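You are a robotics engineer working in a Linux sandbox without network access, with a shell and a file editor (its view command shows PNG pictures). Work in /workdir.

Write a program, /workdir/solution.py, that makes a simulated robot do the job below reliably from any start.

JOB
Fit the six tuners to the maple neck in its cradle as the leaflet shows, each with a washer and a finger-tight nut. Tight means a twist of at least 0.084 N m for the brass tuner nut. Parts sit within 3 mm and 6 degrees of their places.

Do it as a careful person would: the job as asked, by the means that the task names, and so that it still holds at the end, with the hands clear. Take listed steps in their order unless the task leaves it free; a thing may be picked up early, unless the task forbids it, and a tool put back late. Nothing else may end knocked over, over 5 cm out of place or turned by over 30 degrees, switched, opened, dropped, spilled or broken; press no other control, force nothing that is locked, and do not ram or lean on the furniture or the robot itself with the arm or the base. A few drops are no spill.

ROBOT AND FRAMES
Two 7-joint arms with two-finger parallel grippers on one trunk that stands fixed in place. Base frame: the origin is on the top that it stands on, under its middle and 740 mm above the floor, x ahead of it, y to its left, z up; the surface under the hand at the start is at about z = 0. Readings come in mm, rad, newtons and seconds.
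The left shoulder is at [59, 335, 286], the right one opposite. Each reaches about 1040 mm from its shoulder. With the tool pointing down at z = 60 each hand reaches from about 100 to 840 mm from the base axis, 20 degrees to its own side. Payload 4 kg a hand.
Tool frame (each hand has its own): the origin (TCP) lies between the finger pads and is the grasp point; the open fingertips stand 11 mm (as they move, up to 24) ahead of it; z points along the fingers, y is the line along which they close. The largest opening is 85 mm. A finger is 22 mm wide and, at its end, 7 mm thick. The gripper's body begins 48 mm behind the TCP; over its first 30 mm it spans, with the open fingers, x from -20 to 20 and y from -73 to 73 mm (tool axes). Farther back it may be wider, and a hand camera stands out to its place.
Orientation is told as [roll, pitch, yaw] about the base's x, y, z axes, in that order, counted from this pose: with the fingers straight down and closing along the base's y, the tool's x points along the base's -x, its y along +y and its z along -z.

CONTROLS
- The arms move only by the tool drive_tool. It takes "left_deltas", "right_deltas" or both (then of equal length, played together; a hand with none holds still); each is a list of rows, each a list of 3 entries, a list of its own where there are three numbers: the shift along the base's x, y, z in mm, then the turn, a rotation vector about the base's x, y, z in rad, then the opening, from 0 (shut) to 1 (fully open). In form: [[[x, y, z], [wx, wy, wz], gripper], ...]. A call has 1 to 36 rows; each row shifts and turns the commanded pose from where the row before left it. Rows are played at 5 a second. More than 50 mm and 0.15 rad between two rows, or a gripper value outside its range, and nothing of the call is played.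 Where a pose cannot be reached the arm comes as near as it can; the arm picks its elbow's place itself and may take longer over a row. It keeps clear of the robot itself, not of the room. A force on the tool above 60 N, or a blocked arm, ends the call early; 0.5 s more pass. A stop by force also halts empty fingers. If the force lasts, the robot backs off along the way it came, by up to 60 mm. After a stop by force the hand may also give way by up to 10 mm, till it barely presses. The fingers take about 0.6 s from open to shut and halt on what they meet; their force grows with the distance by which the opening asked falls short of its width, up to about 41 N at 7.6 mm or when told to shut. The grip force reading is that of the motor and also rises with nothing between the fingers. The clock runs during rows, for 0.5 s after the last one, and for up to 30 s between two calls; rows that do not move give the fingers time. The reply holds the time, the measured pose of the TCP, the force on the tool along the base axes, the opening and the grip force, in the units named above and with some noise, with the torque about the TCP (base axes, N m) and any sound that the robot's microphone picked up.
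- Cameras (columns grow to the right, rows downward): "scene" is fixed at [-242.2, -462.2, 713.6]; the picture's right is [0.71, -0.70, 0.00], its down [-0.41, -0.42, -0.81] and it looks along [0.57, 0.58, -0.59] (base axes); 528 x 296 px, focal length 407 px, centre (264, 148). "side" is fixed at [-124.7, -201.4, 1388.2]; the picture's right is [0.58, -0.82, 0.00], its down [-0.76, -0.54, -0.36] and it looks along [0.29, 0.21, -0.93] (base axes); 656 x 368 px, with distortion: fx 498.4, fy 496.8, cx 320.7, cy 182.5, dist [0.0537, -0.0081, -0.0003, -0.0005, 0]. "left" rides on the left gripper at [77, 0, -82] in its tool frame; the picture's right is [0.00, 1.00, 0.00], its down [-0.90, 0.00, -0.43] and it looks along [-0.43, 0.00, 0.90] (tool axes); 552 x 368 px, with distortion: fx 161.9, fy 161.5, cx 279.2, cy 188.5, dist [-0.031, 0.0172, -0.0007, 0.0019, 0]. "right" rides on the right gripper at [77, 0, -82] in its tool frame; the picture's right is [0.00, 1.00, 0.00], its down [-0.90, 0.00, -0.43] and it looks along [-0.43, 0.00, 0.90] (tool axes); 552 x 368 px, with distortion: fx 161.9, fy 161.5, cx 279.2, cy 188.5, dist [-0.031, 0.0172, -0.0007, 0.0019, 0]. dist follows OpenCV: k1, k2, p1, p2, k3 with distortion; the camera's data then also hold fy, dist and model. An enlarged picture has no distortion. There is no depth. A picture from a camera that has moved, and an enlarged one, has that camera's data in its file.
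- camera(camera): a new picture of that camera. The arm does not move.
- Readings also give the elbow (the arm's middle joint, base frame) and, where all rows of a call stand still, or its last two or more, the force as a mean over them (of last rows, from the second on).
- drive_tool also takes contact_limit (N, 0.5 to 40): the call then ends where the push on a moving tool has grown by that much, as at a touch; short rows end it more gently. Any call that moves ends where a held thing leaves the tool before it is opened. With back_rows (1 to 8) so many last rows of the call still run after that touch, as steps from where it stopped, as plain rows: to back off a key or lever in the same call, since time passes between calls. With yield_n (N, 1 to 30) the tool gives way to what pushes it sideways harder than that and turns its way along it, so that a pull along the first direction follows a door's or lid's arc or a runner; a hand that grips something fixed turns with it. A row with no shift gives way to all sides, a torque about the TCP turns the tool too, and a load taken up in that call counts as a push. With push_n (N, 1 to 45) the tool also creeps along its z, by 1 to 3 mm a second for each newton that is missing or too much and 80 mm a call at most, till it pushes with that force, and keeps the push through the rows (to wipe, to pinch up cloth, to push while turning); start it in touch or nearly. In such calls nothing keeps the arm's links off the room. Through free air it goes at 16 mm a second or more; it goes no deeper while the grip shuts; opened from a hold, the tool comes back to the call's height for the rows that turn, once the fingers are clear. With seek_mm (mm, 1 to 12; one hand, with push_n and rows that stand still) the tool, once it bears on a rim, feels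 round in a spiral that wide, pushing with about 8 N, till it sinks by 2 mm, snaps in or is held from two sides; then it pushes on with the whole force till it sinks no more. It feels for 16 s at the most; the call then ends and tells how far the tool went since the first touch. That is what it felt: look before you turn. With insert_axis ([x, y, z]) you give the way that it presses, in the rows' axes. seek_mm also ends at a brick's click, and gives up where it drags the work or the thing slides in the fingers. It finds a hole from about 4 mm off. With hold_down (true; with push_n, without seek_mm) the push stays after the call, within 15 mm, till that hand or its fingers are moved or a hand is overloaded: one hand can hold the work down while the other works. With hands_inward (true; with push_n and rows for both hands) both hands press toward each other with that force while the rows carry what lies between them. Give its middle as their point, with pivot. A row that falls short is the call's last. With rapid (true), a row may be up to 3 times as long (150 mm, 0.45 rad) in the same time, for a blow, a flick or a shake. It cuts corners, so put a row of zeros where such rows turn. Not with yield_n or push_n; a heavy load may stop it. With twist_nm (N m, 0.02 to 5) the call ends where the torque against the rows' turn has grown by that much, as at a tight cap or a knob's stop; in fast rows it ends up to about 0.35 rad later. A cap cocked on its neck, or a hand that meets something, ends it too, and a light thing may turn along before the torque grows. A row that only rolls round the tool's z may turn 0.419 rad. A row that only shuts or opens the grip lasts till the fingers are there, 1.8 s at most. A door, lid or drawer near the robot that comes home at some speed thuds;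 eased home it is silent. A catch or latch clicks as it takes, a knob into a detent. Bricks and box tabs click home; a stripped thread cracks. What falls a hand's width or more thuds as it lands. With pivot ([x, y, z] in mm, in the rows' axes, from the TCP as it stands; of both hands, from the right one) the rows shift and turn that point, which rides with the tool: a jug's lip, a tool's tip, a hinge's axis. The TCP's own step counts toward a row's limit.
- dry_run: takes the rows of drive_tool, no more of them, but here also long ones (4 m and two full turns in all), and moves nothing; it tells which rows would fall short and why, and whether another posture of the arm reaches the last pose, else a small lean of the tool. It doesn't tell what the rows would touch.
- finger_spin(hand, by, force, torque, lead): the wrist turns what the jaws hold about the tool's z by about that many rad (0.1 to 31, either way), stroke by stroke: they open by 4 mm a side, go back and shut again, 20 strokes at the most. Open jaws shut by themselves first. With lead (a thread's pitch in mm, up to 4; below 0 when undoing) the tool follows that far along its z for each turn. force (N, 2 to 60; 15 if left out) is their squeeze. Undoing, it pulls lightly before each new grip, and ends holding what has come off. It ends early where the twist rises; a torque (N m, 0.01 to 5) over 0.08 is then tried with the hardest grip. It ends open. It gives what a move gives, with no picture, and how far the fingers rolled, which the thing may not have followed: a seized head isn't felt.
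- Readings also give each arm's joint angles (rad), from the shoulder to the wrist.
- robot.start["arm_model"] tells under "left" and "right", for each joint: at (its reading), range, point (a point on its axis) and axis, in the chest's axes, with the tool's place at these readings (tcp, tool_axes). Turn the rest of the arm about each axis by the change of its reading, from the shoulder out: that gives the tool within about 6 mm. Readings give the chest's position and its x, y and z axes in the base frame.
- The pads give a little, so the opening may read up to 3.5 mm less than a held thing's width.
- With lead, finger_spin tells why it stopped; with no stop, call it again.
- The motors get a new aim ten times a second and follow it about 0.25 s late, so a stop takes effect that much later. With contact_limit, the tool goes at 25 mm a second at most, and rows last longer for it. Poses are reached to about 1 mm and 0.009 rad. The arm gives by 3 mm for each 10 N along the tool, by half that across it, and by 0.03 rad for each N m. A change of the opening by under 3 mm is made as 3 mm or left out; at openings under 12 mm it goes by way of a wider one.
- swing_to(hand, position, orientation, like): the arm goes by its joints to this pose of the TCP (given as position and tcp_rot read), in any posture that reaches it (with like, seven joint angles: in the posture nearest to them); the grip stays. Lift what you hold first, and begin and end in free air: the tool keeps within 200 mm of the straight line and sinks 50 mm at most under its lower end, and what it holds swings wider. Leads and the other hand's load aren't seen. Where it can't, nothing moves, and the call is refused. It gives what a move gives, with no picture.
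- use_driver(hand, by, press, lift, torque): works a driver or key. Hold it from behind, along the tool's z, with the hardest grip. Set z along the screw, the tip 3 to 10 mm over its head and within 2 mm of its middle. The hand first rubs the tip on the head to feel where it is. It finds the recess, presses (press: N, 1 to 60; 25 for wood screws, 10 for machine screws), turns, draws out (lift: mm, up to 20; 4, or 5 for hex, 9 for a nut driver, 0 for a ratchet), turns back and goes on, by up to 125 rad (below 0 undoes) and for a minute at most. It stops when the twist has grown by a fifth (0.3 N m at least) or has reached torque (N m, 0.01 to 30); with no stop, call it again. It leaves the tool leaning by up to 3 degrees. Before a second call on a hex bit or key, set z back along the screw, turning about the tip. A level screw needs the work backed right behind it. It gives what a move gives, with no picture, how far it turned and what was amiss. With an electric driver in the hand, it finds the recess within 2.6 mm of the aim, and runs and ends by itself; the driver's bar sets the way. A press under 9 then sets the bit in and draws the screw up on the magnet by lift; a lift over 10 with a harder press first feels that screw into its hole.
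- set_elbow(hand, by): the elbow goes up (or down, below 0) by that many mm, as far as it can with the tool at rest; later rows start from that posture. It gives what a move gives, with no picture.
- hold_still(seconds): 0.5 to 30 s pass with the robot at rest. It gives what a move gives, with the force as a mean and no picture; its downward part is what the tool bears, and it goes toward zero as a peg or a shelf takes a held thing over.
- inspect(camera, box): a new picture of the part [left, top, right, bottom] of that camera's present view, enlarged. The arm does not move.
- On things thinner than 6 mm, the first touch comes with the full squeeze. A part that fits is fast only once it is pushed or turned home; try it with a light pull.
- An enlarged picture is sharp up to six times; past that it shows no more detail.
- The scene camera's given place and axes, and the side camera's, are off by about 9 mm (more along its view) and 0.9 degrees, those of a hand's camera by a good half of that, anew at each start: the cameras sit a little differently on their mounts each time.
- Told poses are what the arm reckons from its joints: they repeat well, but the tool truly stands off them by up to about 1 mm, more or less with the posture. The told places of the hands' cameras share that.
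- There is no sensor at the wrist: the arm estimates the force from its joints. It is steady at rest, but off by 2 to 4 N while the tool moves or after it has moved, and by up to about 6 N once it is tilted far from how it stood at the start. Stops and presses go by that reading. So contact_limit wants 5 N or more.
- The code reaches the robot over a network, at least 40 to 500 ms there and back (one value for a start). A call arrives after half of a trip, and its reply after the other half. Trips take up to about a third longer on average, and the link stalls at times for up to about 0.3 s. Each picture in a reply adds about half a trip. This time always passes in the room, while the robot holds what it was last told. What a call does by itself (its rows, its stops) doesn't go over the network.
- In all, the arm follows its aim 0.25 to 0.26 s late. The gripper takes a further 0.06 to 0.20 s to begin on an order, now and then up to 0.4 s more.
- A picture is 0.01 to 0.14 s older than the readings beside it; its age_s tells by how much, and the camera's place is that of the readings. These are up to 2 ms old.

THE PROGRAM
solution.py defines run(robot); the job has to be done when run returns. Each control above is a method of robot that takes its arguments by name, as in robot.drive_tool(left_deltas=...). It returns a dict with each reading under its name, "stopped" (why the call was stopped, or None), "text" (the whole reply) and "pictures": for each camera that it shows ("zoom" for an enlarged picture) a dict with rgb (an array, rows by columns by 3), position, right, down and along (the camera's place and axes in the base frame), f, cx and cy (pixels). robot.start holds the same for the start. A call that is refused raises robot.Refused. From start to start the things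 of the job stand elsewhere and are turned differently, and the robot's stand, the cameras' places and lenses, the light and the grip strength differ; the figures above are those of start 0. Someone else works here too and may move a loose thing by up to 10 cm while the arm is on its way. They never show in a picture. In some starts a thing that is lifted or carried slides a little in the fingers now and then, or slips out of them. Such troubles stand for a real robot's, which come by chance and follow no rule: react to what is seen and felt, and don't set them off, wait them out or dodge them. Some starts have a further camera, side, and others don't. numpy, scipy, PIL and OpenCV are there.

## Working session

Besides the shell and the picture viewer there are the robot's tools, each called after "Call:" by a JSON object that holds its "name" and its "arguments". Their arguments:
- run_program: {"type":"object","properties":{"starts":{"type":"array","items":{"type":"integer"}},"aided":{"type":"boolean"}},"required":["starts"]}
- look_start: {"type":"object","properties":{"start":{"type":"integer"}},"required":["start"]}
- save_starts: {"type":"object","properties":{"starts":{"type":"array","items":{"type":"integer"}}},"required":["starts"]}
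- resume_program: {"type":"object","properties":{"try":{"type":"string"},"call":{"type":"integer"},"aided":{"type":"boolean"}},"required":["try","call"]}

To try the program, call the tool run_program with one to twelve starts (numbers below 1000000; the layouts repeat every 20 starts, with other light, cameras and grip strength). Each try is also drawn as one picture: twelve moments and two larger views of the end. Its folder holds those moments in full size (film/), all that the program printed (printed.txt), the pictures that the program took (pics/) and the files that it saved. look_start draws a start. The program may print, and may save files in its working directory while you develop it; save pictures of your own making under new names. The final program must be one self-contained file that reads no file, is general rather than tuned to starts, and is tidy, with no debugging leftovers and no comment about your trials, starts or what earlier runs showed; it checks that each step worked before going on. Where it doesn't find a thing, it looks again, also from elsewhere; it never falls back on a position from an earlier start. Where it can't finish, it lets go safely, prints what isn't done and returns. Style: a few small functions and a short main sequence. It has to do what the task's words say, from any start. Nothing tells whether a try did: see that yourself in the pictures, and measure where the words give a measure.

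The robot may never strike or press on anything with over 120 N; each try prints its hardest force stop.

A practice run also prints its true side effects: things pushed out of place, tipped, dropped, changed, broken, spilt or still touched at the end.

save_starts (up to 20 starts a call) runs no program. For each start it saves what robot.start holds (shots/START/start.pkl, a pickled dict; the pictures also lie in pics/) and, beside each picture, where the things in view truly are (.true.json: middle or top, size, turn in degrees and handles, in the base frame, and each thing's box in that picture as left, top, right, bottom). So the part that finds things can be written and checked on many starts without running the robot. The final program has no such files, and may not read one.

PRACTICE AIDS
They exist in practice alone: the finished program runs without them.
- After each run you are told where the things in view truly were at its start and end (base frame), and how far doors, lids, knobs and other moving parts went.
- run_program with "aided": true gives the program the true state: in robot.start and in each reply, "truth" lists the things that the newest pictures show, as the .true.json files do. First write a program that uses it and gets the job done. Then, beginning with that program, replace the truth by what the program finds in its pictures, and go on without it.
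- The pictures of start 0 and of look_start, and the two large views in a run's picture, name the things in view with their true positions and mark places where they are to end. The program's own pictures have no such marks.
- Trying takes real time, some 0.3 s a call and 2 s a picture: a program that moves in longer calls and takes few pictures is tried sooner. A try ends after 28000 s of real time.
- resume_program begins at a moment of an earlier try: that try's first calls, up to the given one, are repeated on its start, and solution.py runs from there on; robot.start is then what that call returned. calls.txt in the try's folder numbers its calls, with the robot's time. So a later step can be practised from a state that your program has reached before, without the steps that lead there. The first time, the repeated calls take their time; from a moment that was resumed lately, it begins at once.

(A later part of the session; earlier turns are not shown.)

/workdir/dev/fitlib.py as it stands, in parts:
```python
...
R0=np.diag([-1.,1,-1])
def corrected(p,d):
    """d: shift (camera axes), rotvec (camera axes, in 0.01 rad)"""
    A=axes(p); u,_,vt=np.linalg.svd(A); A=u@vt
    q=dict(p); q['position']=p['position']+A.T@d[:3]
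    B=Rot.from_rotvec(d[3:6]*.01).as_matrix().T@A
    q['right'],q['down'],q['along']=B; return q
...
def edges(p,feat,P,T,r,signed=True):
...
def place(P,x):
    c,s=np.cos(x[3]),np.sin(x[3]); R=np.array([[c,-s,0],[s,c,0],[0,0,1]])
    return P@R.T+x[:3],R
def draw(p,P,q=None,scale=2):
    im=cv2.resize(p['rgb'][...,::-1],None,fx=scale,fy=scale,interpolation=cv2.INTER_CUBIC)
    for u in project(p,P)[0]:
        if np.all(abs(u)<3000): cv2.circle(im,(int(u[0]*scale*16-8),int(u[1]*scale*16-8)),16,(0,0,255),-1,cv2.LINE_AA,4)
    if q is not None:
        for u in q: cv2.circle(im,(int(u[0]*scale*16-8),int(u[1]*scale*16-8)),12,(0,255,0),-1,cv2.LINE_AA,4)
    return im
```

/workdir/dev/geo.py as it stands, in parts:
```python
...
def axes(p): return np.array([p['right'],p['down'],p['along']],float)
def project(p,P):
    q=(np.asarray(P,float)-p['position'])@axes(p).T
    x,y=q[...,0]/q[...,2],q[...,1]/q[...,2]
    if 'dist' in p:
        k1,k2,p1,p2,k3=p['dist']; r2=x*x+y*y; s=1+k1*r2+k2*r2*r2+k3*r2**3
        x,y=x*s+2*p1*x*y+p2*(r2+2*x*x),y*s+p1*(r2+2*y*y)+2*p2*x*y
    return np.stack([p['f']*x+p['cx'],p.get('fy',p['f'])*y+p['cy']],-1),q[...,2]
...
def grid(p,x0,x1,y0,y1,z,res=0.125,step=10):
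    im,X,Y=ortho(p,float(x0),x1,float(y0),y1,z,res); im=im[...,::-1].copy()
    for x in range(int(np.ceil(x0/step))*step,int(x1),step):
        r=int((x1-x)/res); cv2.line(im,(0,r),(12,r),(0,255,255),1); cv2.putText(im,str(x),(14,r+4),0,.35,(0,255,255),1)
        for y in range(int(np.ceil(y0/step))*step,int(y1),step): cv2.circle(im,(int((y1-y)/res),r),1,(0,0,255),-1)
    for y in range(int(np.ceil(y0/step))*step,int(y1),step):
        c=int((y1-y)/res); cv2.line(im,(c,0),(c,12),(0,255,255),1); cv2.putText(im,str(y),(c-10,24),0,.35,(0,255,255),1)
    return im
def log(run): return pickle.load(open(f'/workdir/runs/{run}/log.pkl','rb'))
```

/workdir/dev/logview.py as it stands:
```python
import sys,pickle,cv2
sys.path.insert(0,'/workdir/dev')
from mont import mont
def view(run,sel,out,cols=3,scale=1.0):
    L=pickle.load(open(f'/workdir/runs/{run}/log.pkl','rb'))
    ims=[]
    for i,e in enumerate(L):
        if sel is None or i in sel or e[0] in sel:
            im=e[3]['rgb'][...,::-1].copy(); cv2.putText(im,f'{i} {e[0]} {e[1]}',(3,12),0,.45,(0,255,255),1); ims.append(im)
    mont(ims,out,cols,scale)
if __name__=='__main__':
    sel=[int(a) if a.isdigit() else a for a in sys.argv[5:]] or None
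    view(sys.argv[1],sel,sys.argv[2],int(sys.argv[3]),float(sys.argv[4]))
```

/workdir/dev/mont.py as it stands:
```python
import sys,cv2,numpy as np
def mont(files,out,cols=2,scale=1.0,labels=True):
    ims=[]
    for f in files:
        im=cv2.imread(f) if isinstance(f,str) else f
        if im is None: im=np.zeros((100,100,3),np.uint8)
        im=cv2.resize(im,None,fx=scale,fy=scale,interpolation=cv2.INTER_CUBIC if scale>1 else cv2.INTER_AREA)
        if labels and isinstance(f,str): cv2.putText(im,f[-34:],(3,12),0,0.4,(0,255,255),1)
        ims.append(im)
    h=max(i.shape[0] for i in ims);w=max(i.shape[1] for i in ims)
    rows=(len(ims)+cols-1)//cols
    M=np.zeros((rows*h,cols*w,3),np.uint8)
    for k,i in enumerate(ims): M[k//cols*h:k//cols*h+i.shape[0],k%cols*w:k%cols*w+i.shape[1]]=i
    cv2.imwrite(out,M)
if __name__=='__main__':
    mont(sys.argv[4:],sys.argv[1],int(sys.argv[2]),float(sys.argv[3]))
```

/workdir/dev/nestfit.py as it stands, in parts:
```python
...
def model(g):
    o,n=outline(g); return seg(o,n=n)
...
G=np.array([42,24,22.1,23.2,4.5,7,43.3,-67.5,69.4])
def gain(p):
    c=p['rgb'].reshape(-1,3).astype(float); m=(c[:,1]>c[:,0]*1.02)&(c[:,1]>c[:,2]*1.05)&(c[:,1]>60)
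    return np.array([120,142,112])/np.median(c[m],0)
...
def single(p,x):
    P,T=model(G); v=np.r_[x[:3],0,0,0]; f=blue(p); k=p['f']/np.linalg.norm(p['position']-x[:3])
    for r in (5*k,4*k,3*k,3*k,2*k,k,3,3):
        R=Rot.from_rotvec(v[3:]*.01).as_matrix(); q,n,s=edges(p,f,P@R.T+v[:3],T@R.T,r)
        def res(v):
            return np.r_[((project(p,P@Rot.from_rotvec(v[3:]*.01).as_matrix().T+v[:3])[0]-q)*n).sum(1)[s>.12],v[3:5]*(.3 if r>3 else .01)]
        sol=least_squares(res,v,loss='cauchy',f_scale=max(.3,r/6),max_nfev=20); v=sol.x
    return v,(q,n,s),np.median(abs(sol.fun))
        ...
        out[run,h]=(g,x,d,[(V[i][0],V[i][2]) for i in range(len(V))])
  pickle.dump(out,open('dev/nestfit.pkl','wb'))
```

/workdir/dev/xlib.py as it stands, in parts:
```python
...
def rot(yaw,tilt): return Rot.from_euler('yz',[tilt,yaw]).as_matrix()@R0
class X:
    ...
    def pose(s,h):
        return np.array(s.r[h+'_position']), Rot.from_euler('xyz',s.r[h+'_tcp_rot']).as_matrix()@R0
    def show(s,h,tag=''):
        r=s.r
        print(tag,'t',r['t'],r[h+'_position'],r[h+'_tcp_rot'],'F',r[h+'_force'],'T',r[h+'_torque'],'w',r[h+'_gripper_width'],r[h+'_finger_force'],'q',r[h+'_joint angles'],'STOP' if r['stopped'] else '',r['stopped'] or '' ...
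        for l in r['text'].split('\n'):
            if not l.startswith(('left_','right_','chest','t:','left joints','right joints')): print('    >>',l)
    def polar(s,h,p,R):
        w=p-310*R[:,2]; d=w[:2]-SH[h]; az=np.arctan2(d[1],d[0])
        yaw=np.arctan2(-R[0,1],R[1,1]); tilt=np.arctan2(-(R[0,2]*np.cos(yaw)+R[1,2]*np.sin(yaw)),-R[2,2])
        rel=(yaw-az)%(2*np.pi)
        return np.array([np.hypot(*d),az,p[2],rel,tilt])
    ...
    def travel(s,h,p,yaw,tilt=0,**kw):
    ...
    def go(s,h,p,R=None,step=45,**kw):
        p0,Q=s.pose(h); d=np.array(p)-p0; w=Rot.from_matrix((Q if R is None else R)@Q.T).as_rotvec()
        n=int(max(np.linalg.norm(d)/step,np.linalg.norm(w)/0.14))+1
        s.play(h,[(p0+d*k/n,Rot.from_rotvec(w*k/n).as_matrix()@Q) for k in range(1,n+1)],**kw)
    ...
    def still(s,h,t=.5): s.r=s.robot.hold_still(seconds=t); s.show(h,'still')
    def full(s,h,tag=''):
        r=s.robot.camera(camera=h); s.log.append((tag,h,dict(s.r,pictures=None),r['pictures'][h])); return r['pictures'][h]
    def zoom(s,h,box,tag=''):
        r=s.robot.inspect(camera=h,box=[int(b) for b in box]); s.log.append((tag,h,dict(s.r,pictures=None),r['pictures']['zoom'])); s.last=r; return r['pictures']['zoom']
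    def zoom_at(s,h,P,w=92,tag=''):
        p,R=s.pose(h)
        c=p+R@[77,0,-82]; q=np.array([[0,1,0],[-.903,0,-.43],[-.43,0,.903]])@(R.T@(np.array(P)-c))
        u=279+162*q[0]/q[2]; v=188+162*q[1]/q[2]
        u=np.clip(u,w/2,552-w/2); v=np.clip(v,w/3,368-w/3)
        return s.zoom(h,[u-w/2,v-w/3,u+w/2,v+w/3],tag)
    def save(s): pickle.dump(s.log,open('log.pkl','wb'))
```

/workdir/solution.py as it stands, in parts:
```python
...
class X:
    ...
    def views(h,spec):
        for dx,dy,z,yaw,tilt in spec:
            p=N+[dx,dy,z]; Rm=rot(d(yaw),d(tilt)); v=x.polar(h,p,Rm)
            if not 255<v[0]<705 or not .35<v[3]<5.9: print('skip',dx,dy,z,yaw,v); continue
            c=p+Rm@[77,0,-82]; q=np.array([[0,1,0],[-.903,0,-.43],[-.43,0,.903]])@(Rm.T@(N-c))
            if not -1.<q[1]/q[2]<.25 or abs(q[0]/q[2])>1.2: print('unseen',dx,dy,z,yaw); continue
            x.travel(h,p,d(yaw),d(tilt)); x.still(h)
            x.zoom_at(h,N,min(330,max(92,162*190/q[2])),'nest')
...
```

```bash
cd /workdir; cat > dev/fing.py <<'E'
import sys; sys.path.insert(0,'dev')
from fitlib import *
from mont import mont
O=pickle.load(open('dev/nestfit.pkl','rb'))
def toolcam(L,h,p,d):
    # mean told mount
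    ps=[];As=[]
    for e in L:
        if e[1]==h and e[0] in('nest','open','shut','part'):
            R=Rot.from_euler('xyz',e[2][h+'_tcp_rot']).as_matrix()@R0
            ps.append(R.T@(e[3]['position']-e[2][h+'_position'])); As.append(axes(e[3])@R)
    A=np.mean(As,0); q=dict(p,position=np.mean(ps,0),right=A[0],down=A[1],along=A[2])
    return corrected(q,d),q
def plane(p,x,y0,y1,z0,z1,res):
    Z,Y=np.meshgrid(np.arange(z1,z0,-res),np.arange(y0,y1,res),indexing='ij')
    uv,_=project(p,np.stack([np.full_like(Y,x),Y,Z],-1))
    im=cv2.remap(p['rgb'],uv[...,0].astype('f4')-.5,uv[...,1].astype('f4')-.5,cv2.INTER_CUBIC)[...,::-1]
    im=(255*(im/255)**.6).astype('u1').copy()
    for z in range(int(z0)//5*5,int(z1),5):
        r=int((z1-z)/res); cv2.putText(im,str(z),(0,r+4),0,.35,(0,255,255),1)
        for y in range(int(y0)//5*5,int(y1),5): cv2.circle(im,(int((y-y0)/res),r),1,(0,0,255),-1)
    for y in range(int(y0)//10*10,int(y1),10): cv2.putText(im,str(y),(int((y-y0)/res)-6,10),0,.35,(0,255,255),1)
    return im
D=[]
for (run,h),(g,x,d,V) in O.items():
    if len(V)<7: continue
    L=log(run); E={}
    for e in L:
        if e[1]==h and e[0] in('open','shut','part'): E[e[0]]=(*toolcam(L,h,e[3],d),e[2][h+'_gripper_width'])
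    D.append((run,h,E))
if __name__=='__main__':
    for run,h,E in D: print(run,h,E['shut'][0]['position'],E['shut'][1]['position'],E['shut'][0]['along'],[E[k][2] for k in E])
    mont([plane(E['shut'][0],11.,-22,22.,-20,32.,.1) for _,_,E in D],'view/a.png',4,1)
    mont([plane(E['open'][0],11.,-62,62.,-75,20.,.13) for _,_,E in D[:2]],'view/b.png',2,1)
E
python3 dev/fing.py
```

```text
005_start11 left [ 79.793  -1.731 -84.376] [ 77.017  -0.039 -81.959] [-0.426 -0.01   0.905] [85.1, 0.0, 14.7]
005_start11 right [ 82.304   1.662 -87.086] [ 77.419   0.095 -82.37 ] [-0.436  0.008  0.9  ] [85.1, 0.0, 14.7]
005_start3 left [ 76.532  -3.373 -78.664] [ 76.87   -0.085 -81.987] [-0.43   0.01   0.903] [85.0, 0.0, 14.8]
005_start7 right [ 78.969   4.262 -89.076] [ 76.956   0.553 -82.419] [-0.431  0.007  0.902] [85.1, 0.0, 14.8]
005_start4 left [ 78.282   4.95  -83.621] [ 76.796  -0.004 -81.906] [-0.428 -0.002  0.904] [85.3, 0.0, 14.8]
005_start1 left [ 75.786   2.215 -73.775] [ 76.881  -0.006 -81.959] [-0.427  0.008  0.904] [85.3, 0.0, 14.8]
005_start17 left [ 79.652   0.492 -87.569] [ 76.934  -0.052 -81.846] [-0.429 -0.005  0.903] [85.2, 0.0, 14.9]
```

View /workdir/view/a.png

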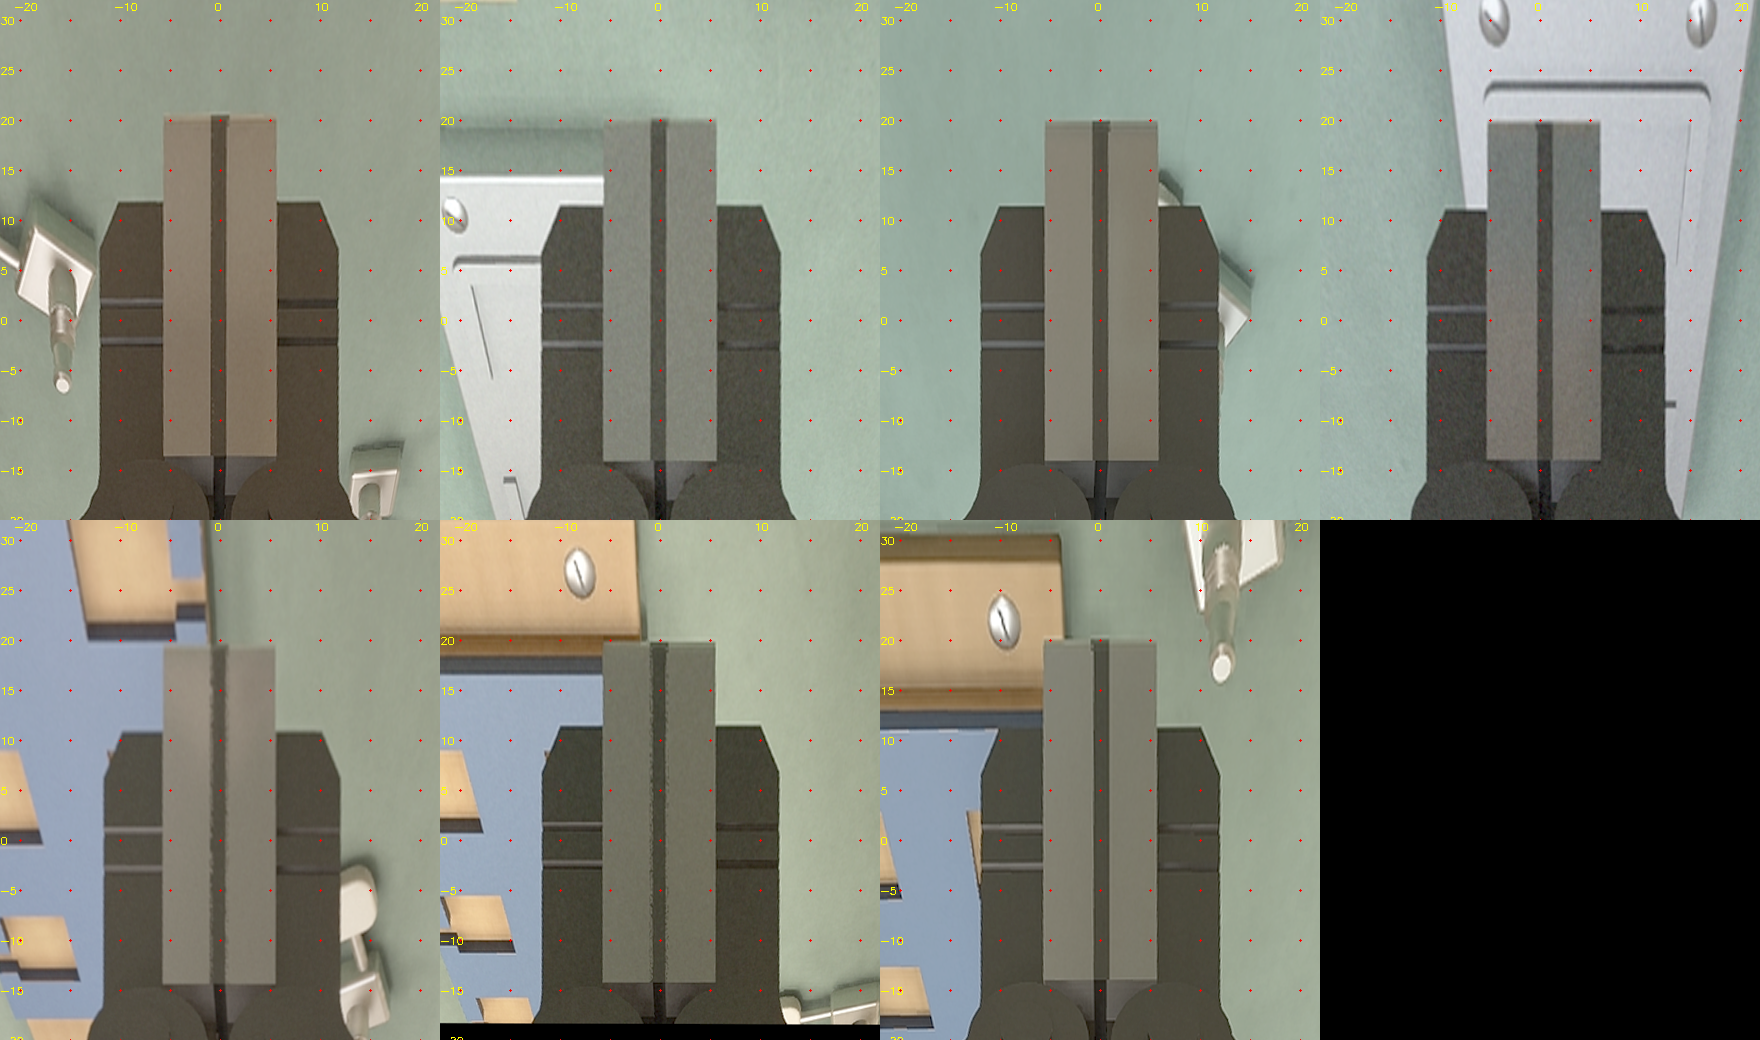

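View /workdir/view/b.png

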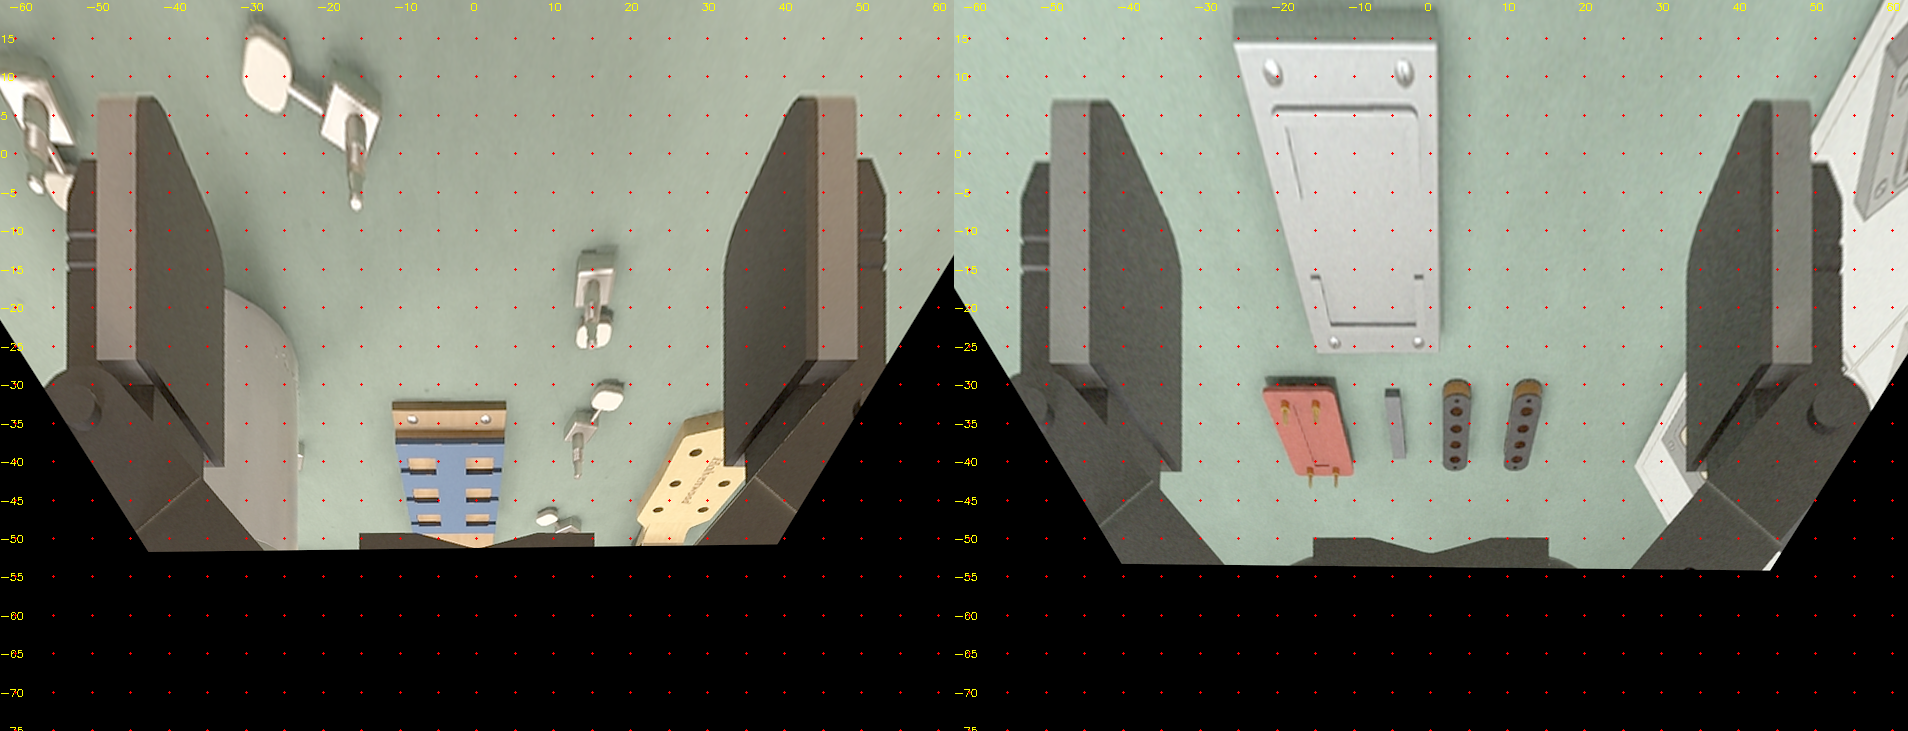

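```bash
cd /workdir; cat dev/xlib.py - > solution.py <<'E'
def run(robot):
    x=X(robot); L='left'; R='right'; d=np.radians
    x.show=lambda h,t='':(print(x.r['text'].split('\n')[-1][:200]) if 'reach' in x.r['text'] or x.r['stopped'] else None)
    N=np.array([206,545,20.])
    x.travel(R,[290,-480,250],d(-90))
    x.travel(L,[260,720,200],d(270)); x.still(L)
    x.zoom(L,[160,180,400,340],'open'); x.zoom(R,[160,180,400,340],'open')
    def view(P,p,yaw,tilt,size,tag):
        p=np.array(P)+p; Rm=rot(d(yaw),d(tilt)); v=x.polar(L,p,Rm)
        if not 255<v[0]<705 or not .35<v[3]<5.9: print('skip',tag,p,yaw,v); return
        c=p+Rm@[77,0,-82]; q=np.array([[0,1,0],[-.903,0,-.43],[-.43,0,.903]])@(Rm.T@(P-c))
        x.travel(L,p,d(yaw),d(tilt)); x.still(L)
        x.zoom_at(L,P,min(450,max(92,162*size/q[2])),tag)
    for p,yaw in (((0,70,90),90),((100,100,250),135),((-60,30,100),180),((80,-40,120),270),((70,30,90),0+350)): view(N,p,yaw,0,190,'nest')
    view(N,(0,70,70),90,0,150,'nest')
    for ax in (0,1):
        for k in range(8):
            dd=[0,0,0]; dd[ax]=.2
            x.r=robot.drive_tool(left_deltas=[[dd,[0,0,0],1],[[0,0,0],[0,0,0],1]]); x.zoom_at(L,N,150,'step')
    x.go(L,N+[0,70,150])
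    # tuner at 278,766
    T=np.array([278,766,15.])
    for p,yaw,tilt in (((0,75,70),90,0),((0,20,60),90,0),((-20,0,60),180,0),((0,-20,60),270,0),((0,20,70),90,-35),((-20,0,70),180,-35),((-15,15,70),135,-35)): view(T,p,yaw,tilt,75,'tuner')
    x.travel(L,T+[0,0,150],d(180))
    H=np.array([417,540,14.])
    for p,yaw,tilt in (((0,60,100),90,0),((0,-50,100),270,0),((-70,40,100),170,0),((-20,60,100),90,-30),((-50,40,100),20+40,-30)): view(H,p,yaw,tilt,170,'head')
    x.travel(L,[340,520,200],d(90))
    for y in (420,300,180,60): view([417,y,30.],(-60,0,140),350 if y<350 else 90,0,230,'neck')
    view([417,300,30.],(-60,0,330),330,0,800,'neck')
    W=np.array([330,345,22.])
    for p,yaw,tilt in (((0,60,70),90,0),((0,-20,60),270,0),((20,0,60),330,0),((0,-20,60),270,-35),((0,20,60),90,-35)): view(W,p,yaw,tilt,110,'peg')
    x.travel(L,[330,200,200],d(270))
    for p,yaw,tilt in (((0,-60,100),270,0),((50,0,100),330-50,-25),((-20,10,100),90,-25)): view([206,30,30.],p,yaw,tilt,130,'heel')
    x.save()
E
```

```text
(no output)
```

Call:
{"name": "run_program", "arguments": {"starts": [17], "aided": true}}

```text
start 17: the program ran to its end; ended at 199 s after 126 calls; force stops 0; side effects: none; picture: runs/006_start17/film.png
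truly, at the start (base frame, mm): fretted maple neck middle [417.0, 298.0, 15.0], turned -90.0 degrees; bass side tuner middle [297.0, 463.0, 22.0], turned -67.0 degrees; tuner washer middle [288.0, 364.0, 21.0], turned -86.0 degrees; bass side tuner middle [305.0, 645.0, 22.0], turned -68.0 degrees; tuner washer middle [290.0, 325.0, 21.0], turned -86.0 degrees; bass side tuner middle [194.0, 759.0, 22.0], turned 104.0 degrees; tuner washer middle [293.0, 285.0, 21.0], turned -86.0 degrees; treble side tuner middle [63.0, 588.0, 22.0], turned 118.0 degrees; tuner washer middle [295.0, 245.0, 21.0], turned -86.0 degrees; treble side tuner middle [278.0, 766.0, 22.0], turned 83.0 degrees; tuner washer middle [298.0, 205.0, 21.0], turned -86.0 degrees; treble side tuner middle [343.0, 901.0, 22.0], turned -64.0 degrees; tuner washer middle [300.0, 165.0, 21.0], turned -86.0 degrees; brass tuner nut middle [329.0, 367.0, 23.0], turned -86.0 degrees; brass tuner nut middle [332.0, 327.0, 23.0], turned -86.0 degrees; brass tuner nut middle [335.0, 287.0, 23.0], turned -86.0 degrees
truly, at the end (base frame, mm): fretted maple neck middle [417.0, 298.0, 15.0], turned -90.0 degrees; bass side tuner middle [297.0, 463.0, 22.0], turned -67.0 degrees; tuner washer middle [288.0, 364.0, 21.0], turned -86.0 degrees; bass side tuner middle [305.0, 645.0, 22.0], turned -68.0 degrees; tuner washer middle [290.0, 325.0, 21.0], turned -86.0 degrees; bass side tuner middle [194.0, 759.0, 22.0], turned 104.0 degrees; tuner washer middle [293.0, 285.0, 21.0], turned -86.0 degrees; treble side tuner middle [63.0, 588.0, 22.0], turned 118.0 degrees; tuner washer middle [295.0, 245.0, 21.0], turned -86.0 degrees; treble side tuner middle [278.0, 766.0, 22.0], turned 83.0 degrees; tuner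 washer middle [298.0, 205.0, 21.0], turned -86.0 degrees; treble side tuner middle [343.0, 901.0, 22.0], turned -64.0 degrees; tuner washer middle [300.0, 165.0, 21.0], turned -86.0 degrees; brass tuner nut middle [329.0, 367.0, 23.0], turned -86.0 degrees; brass tuner nut middle [332.0, 327.0, 23.0], turned -86.0 degrees; brass tuner nut middle [335.0, 287.0, 23.0], turned -86.0 degrees
skip neck [357. 300. 170.] 350 [298.511  -0.101 170.      6.209  -0.   ]
skip neck [357. 180. 170.] 350 [332.73   -0.468 170.      0.293  -0.   ]
skip heel [256.  30. 130.] 280 [243.412  -0.779 130.      5.666  -0.436]
```

```bash
cd /workdir; python3 dev/logview.py 006_start17 view/a.png 4 .9 tuner head neck peg heel
```

```text
(no output)
```

View /workdir/view/a.png

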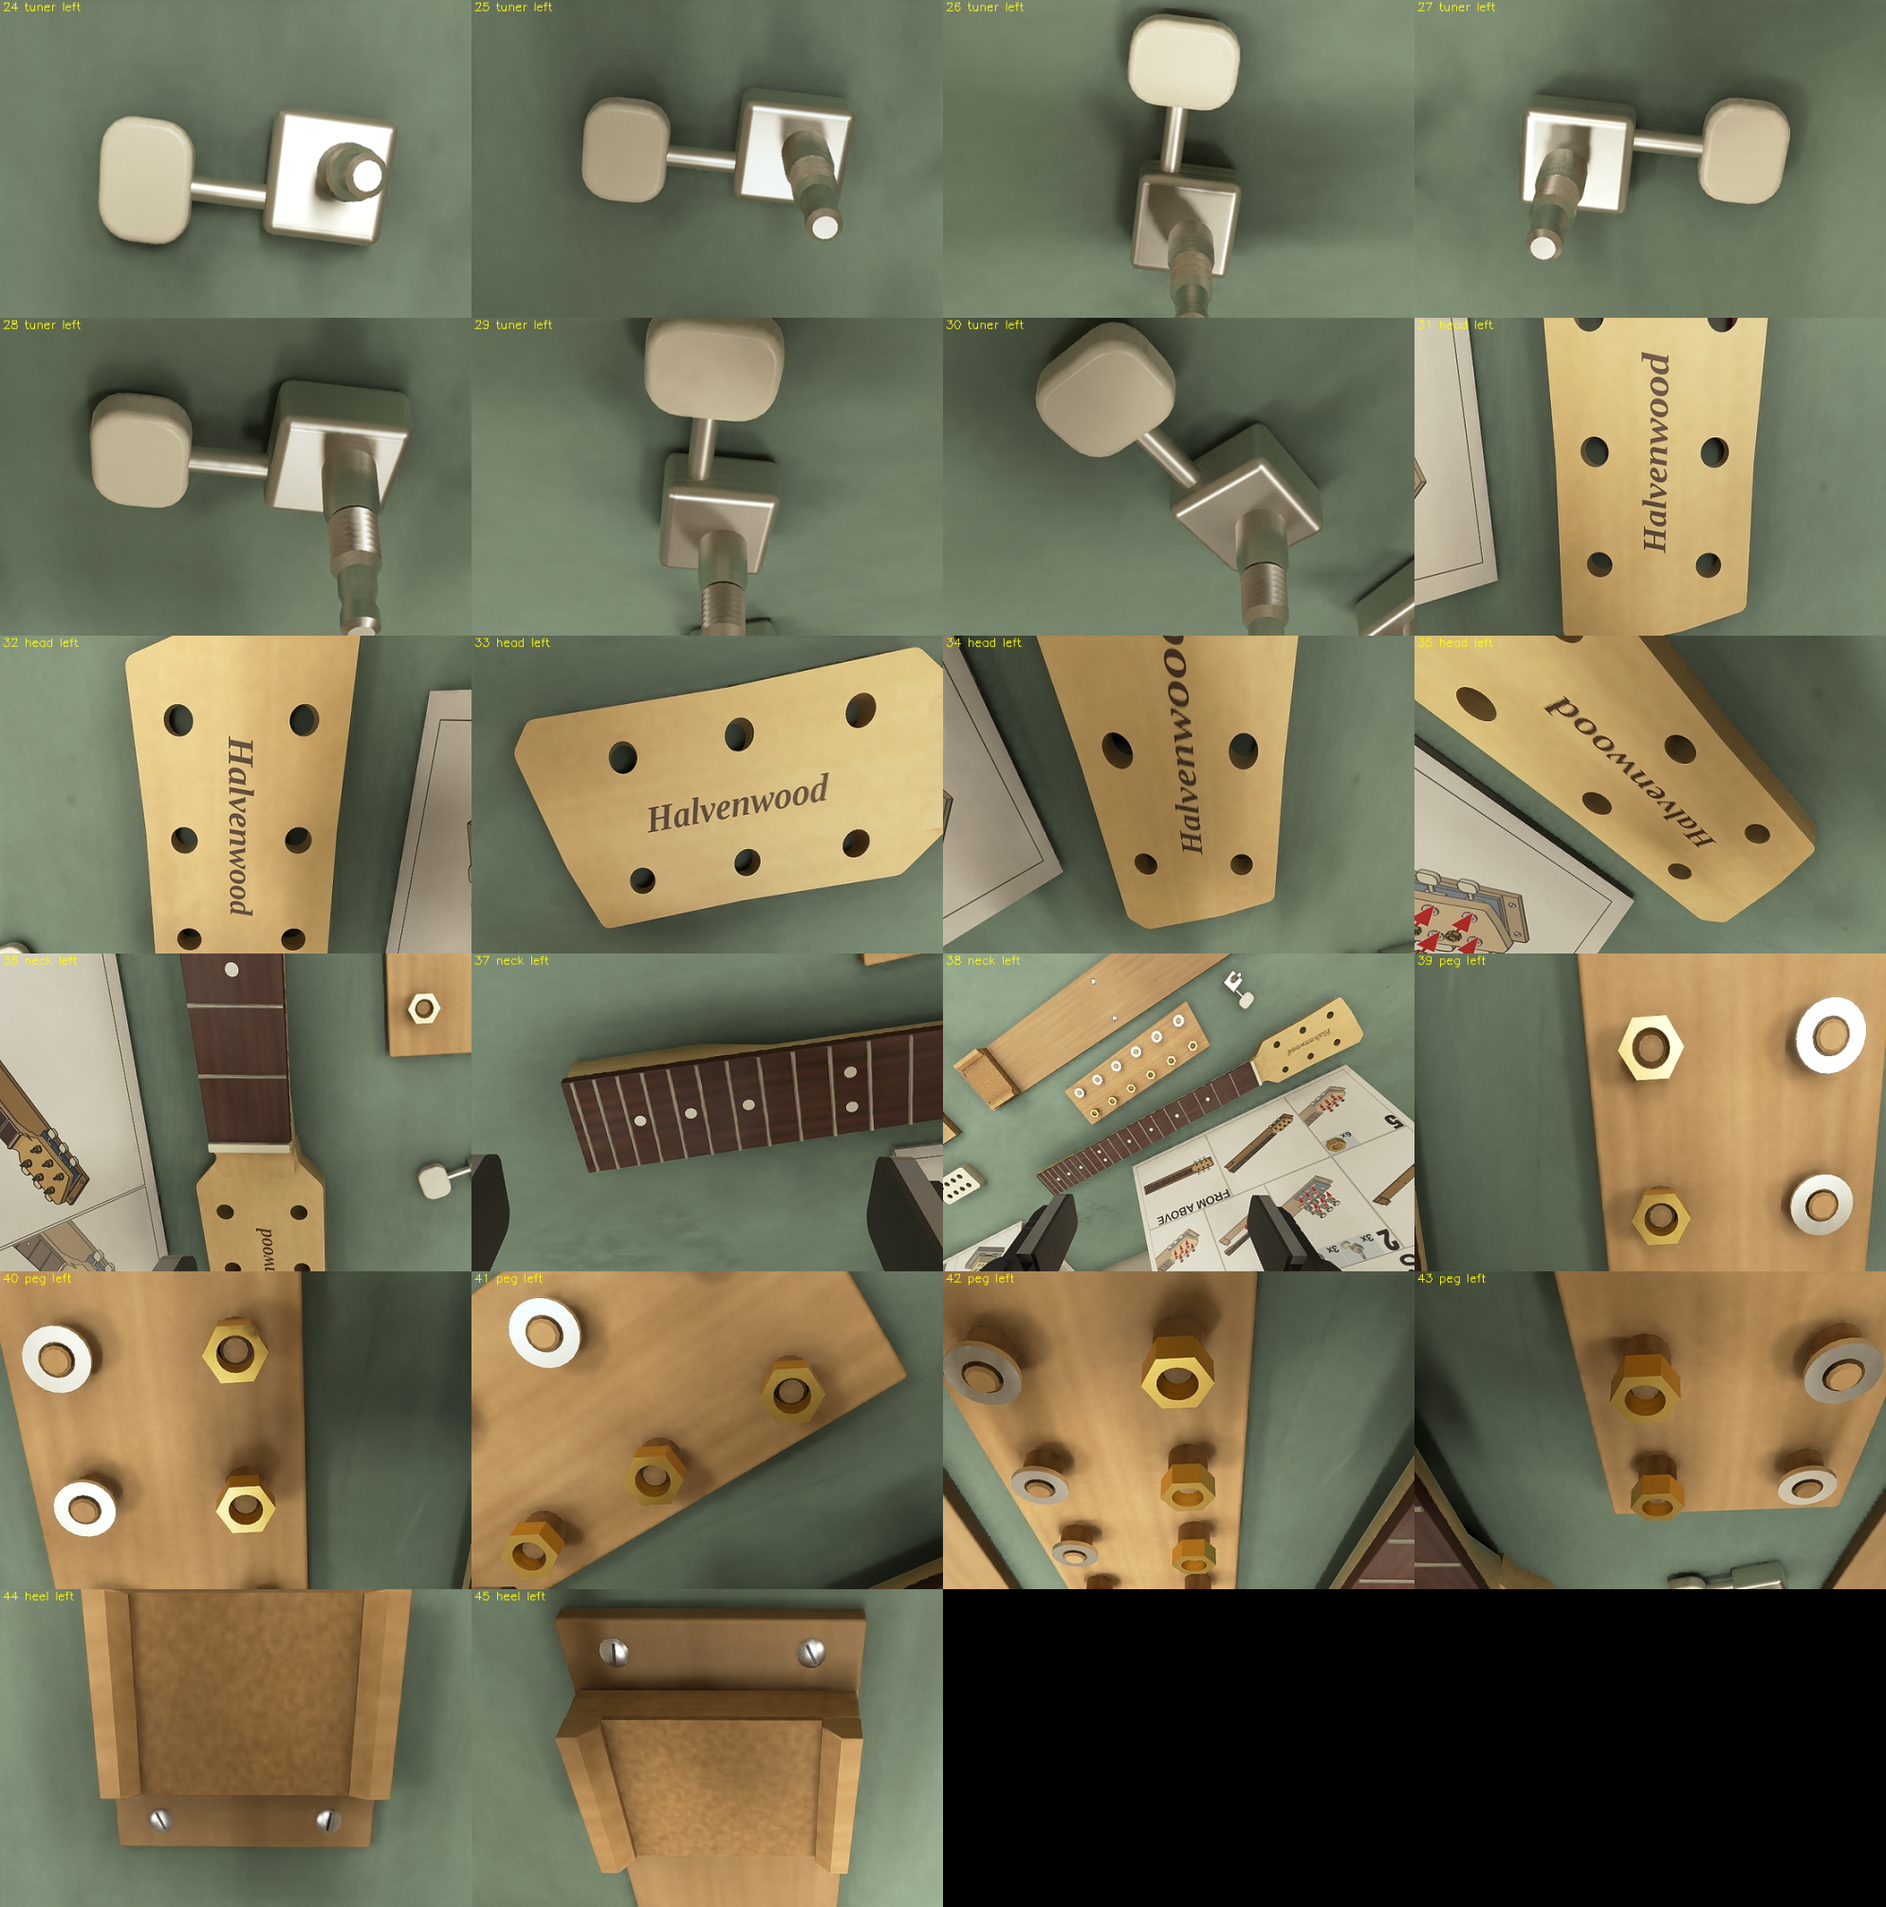

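```bash
cd /workdir; cat > dev/m1.py <<'E'
import sys; sys.path.insert(0,'dev')
from nestfit import *
L=log('006_start17'); O=pickle.load(open('dev/nestfit.pkl','rb')); d=O['005_start17','left'][2]
gn=gain(L[0][3])
for e in L: e[3]['gain']=gn
C=[corrected(e[3],d) for e in L]
if __name__=='__main__':
    import nestfit; nestfit.G[:]=[42,24,22,23,4.5,6.8,43.05,-67.55,69.55]
    for e,p in zip(L,C):
        if e[0] in('nest','step'):
            v,E,md=single(p,np.array([206.2,545.4,20])); print(e[0],e[2]['left_position'],e[3]['position'],v,round(md,2))
    mont([grid(C[i],245,315,745,790,z,.1,5) for i,z in((24,10),(27,10),(28,10),(29,10))],'view/a.png',4,1)
E
python3 dev/m1.py
```

```text
nest [205.6, 615.1, 110.3] [205.7 537.9 191.8] [206.52  545.277  20.066   0.018   0.065   0.099] 0.08
nest [306.0, 645.3, 269.6] [360.6 590.6 351. ] [205.913 545.541  20.554   0.082   0.251   0.122] 0.06
nest [146.4, 574.5, 120.4] [223.1 573.9 202.6] [206.405 545.096  20.16   -0.291   0.002   0.123] 0.08
nest [286.0, 505.5, 138.8] [284.7 582.4 220.7] [205.946 545.261  20.036  -0.175   0.462   0.122] 0.08
nest [275.8, 574.7, 110.6] [200.3 588.3 192.5] [206.352 545.249  20.113  -0.353  -0.053   0.102] 0.08
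nest [206.0, 615.2, 91.0] [206.2 538.2 172.6] [206.318 545.363  20.115   0.042   0.248   0.133] 0.09
step [206.0, 615.2, 91.0] [206.2 538.1 172.5] [206.27  545.302  20.072   0.037  -0.057   0.092] 0.09
step [206.0, 615.2, 91.0] [206.2 538.2 172.5] [206.291 545.371  20.083  -0.095   0.278   0.1  ] 0.1
step [206.0, 615.2, 91.0] [206.2 538.2 172.5] [206.289 545.378  20.068  -0.018   0.192   0.085] 0.1
step [206.0, 615.2, 91.0] [206.2 538.2 172.5] [206.274 545.4    20.062   0.039   0.004   0.095] 0.09
step [206.8, 614.6, 90.8] [207.1 537.2 172.5] [206.487 544.924  20.083  -0.021   0.343   0.092] 0.14
step [206.8, 614.6, 90.8] [207.1 537.2 172.4] [206.45  544.965  19.953  -0.05    0.091   0.091] 0.12
step [206.8, 614.6, 90.8] [207.1 537.2 172.4] [206.494 544.949  19.929  -0.041   0.408   0.08 ] 0.11
step [207.6, 615.2, 90.5] [207.8 538.2 172.5] [206.561 545.262  20.124  -0.007   0.416   0.123] 0.14
step [207.6, 615.2, 90.5] [207.7 538.2 172.5] [206.475 545.255  20.121   0.099   0.333   0.074] 0.1
step [207.6, 615.2, 90.5] [207.7 538.2 172.5] [206.493 545.257  20.132   0.002   0.374   0.089] 0.1
step [207.6, 615.2, 90.5] [207.7 538.2 172.5] [206.465 545.262  20.108  -0.046   0.296   0.114] 0.11
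step [207.6, 615.2, 90.5] [207.8 538.2 172.5] [206.557 545.254  20.115  -0.025   0.214   0.1  ] 0.09
step [207.6, 615.2, 90.5] [207.8 538.2 172.5] [206.565 545.259  20.118   0.134   0.352   0.12 ] 0.1
step [207.3, 616.8, 90.7] [207.7 539.4 172.5] [206.496 545.099  20.21    0.094   0.233   0.092] 0.13
step [207.4, 616.9, 90.8] [207.7 539.5 172.6] [206.504 545.175  20.212  -0.05    0.286   0.045] 0.1
step [207.3, 616.9, 90.8] [207.7 539.4 172.6] [206.477 545.089  20.284   0.091  -0.031   0.081] 0.09
```

View /workdir/view/a.png

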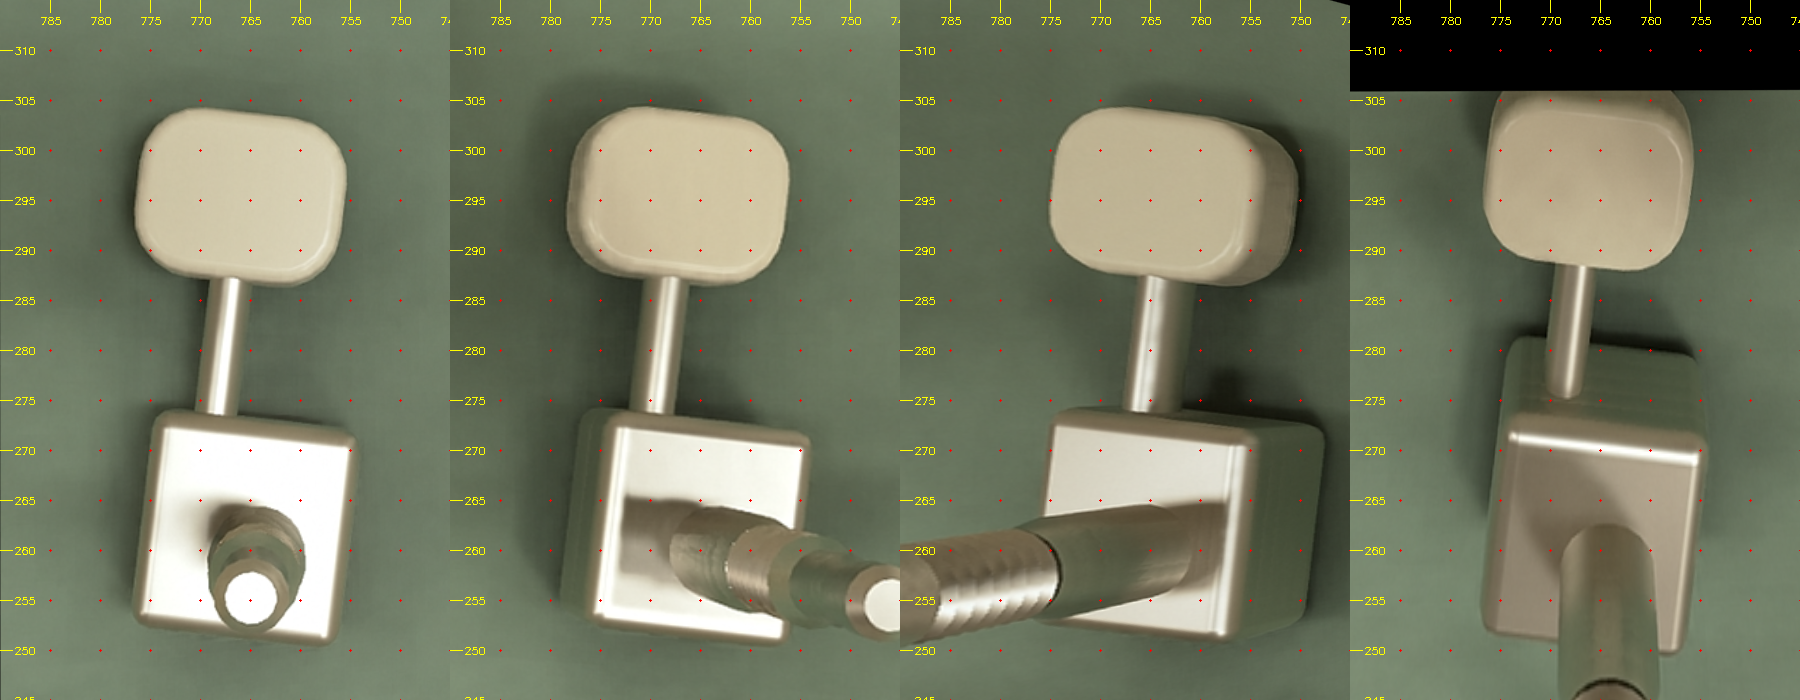

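```bash
cd /workdir; cat > dev/m2.py <<'E'
import sys; sys.path.insert(0,'dev')
from m1 import *
def circle(c,r,z,n=20):
    a=np.arange(n)*2*np.pi/n
    return np.c_[c[0]+r*np.cos(a),c[1]+r*np.sin(a),np.full(n,z)],np.c_[-np.sin(a),np.cos(a),0*a]
def superel(c,a,b,e,n=36):
    t=(np.arange(n)+.5)*2*np.pi/n
    f=lambda t:np.c_[c[0]+a*np.sign(np.cos(t))*abs(np.cos(t))**(2/e),c[1]+b*np.sign(np.sin(t))*abs(np.sin(t))**(2/e),0*t]
    T=f(t+1e-4)-f(t-1e-4); return f(t),T/np.linalg.norm(T,axis=1)[:,None]
def pfit(model,g0,x0,views,names,radii=(12,8,5,3,3),fixz=True,out='view/a.png',thr=12):
    v=np.r_[g0,x0,np.zeros(3*len(views))]; k=len(g0)
    def pts(v,i):
        x=v[k:k+4].copy(); x[:3]+=v[k+4+3*i:k+7+3*i]; R=place(np.zeros(3),x)[1]
        P,T=model(v[:k],R.T@(views[i]['position']-x0[:3])); return place(P,x)[0],T@R.T
    for r in radii:
        E=[edges(p,p['rgb'].astype('f4'),*pts(v,i),r) for i,p in enumerate(views)]
        def res(v):
            o=[]
            for i,(p,(q,n,s)) in enumerate(zip(views,E)):
                e=((project(p,pts(v,i)[0])[0]-q)*n).sum(1)[s>thr]; sc=max(.6,r/5); o.append(e/np.sqrt(1+(e/sc)**2)/sc)
            return np.concatenate(o+[v[k+4:]/.15,(v[:k]-g0)*.2,[(v[k+2]-x0[2])*(100 if fixz else 0)]])
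        v=least_squares(res,v,max_nfev=20).x
    print(dict(zip(names.split(),np.round(v[:k],2).tolist())),v[k:k+4])
    mont([draw(p,pts(v,i)[0],None,1.1) for i,p in enumerate(views)],out,3,1)
    return v
def tuner(g,eye):
    hx,hy,ha,hb,hz,kx,ky,ka,kb,ke,kt,kbot,pr,pz,sr,sz,by=g
    A,TA=seg([(hx+ha,hy-hb,hz),(hx+ha,hy+hb,hz),(hx-ha,hy+hb,hz),(hx-ha,hy-hb,hz)],n=[7]*4)
    far=((eye-A)*np.c_[TA[:,1],-TA[:,0],0*TA[:,0]]).sum(1)<8
    far=((eye-A0)*np.c_[TA[:,1],-TA[:,0],0*TA[:,0]]).sum(1)<8
    K,TK=superel((kx,ky),ka,kb,ke); near=((eye-K0)*np.c_[TK0[:,1],-TK0[:,0],0*TK0[:,0]]).sum(1)>0
    K[:,2]=np.where(near,kbot,kt)
    S,TS=seg([(17,ky,sz),(26,ky,sz)],closed=False,n=[5]); side=np.cross([1,0,0],eye-[20,4,6]); side/=np.linalg.norm(side)
    Q,TQ=circle((0,0),pr,pz,12)
    B,TB=seg([(0,0,23),(0,0,33)],closed=False,n=[6]); sd=np.cross([0,0,1],eye); sd/=np.linalg.norm(sd)
    return np.vstack([A[far],K,S+sr*side,S-sr*side,Q,B+by*sd,B-by*sd]),np.vstack([TA[far],TK,TS,TS,TQ,TB,TB])
g0=np.array([2.3,1,10.5,10,10.5,35,5.5,8,10,3.2,9,4,2,44.5,1.8,6,4])
A0=seg([(12.8,-9,10),(12.8,11,10),(-8.2,11,10),(-8.2,-9,10)],n=[7]*4)[0]; K0,TK0=superel((35,5.5),8,10,3.2)
if __name__=='__main__':
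    pfit(tuner,g0,np.array([260,764.5,0,-.12]),C[24:31],'hx hy ha hb hz kx ky ka kb ke kt kbot pr pz sr sz br',(14,10,8,5,3,3))
E
python3 dev/m2.py
```

```text
{'hx': 2.73, 'hy': 1.51, 'ha': 10.26, 'hb': 9.22, 'hz': 11.31, 'kx': 35.16, 'ky': 5.98, 'ka': 8.66, 'kb': 10.5, 'ke': 3.13, 'kt': 8.28, 'kbot': 4.22, 'pr': 2.01, 'pz': 45.31, 'sr': 0.8, 'sz': 7.4, 'br': 4.0} [260.077 764.219   0.     -0.116]
```

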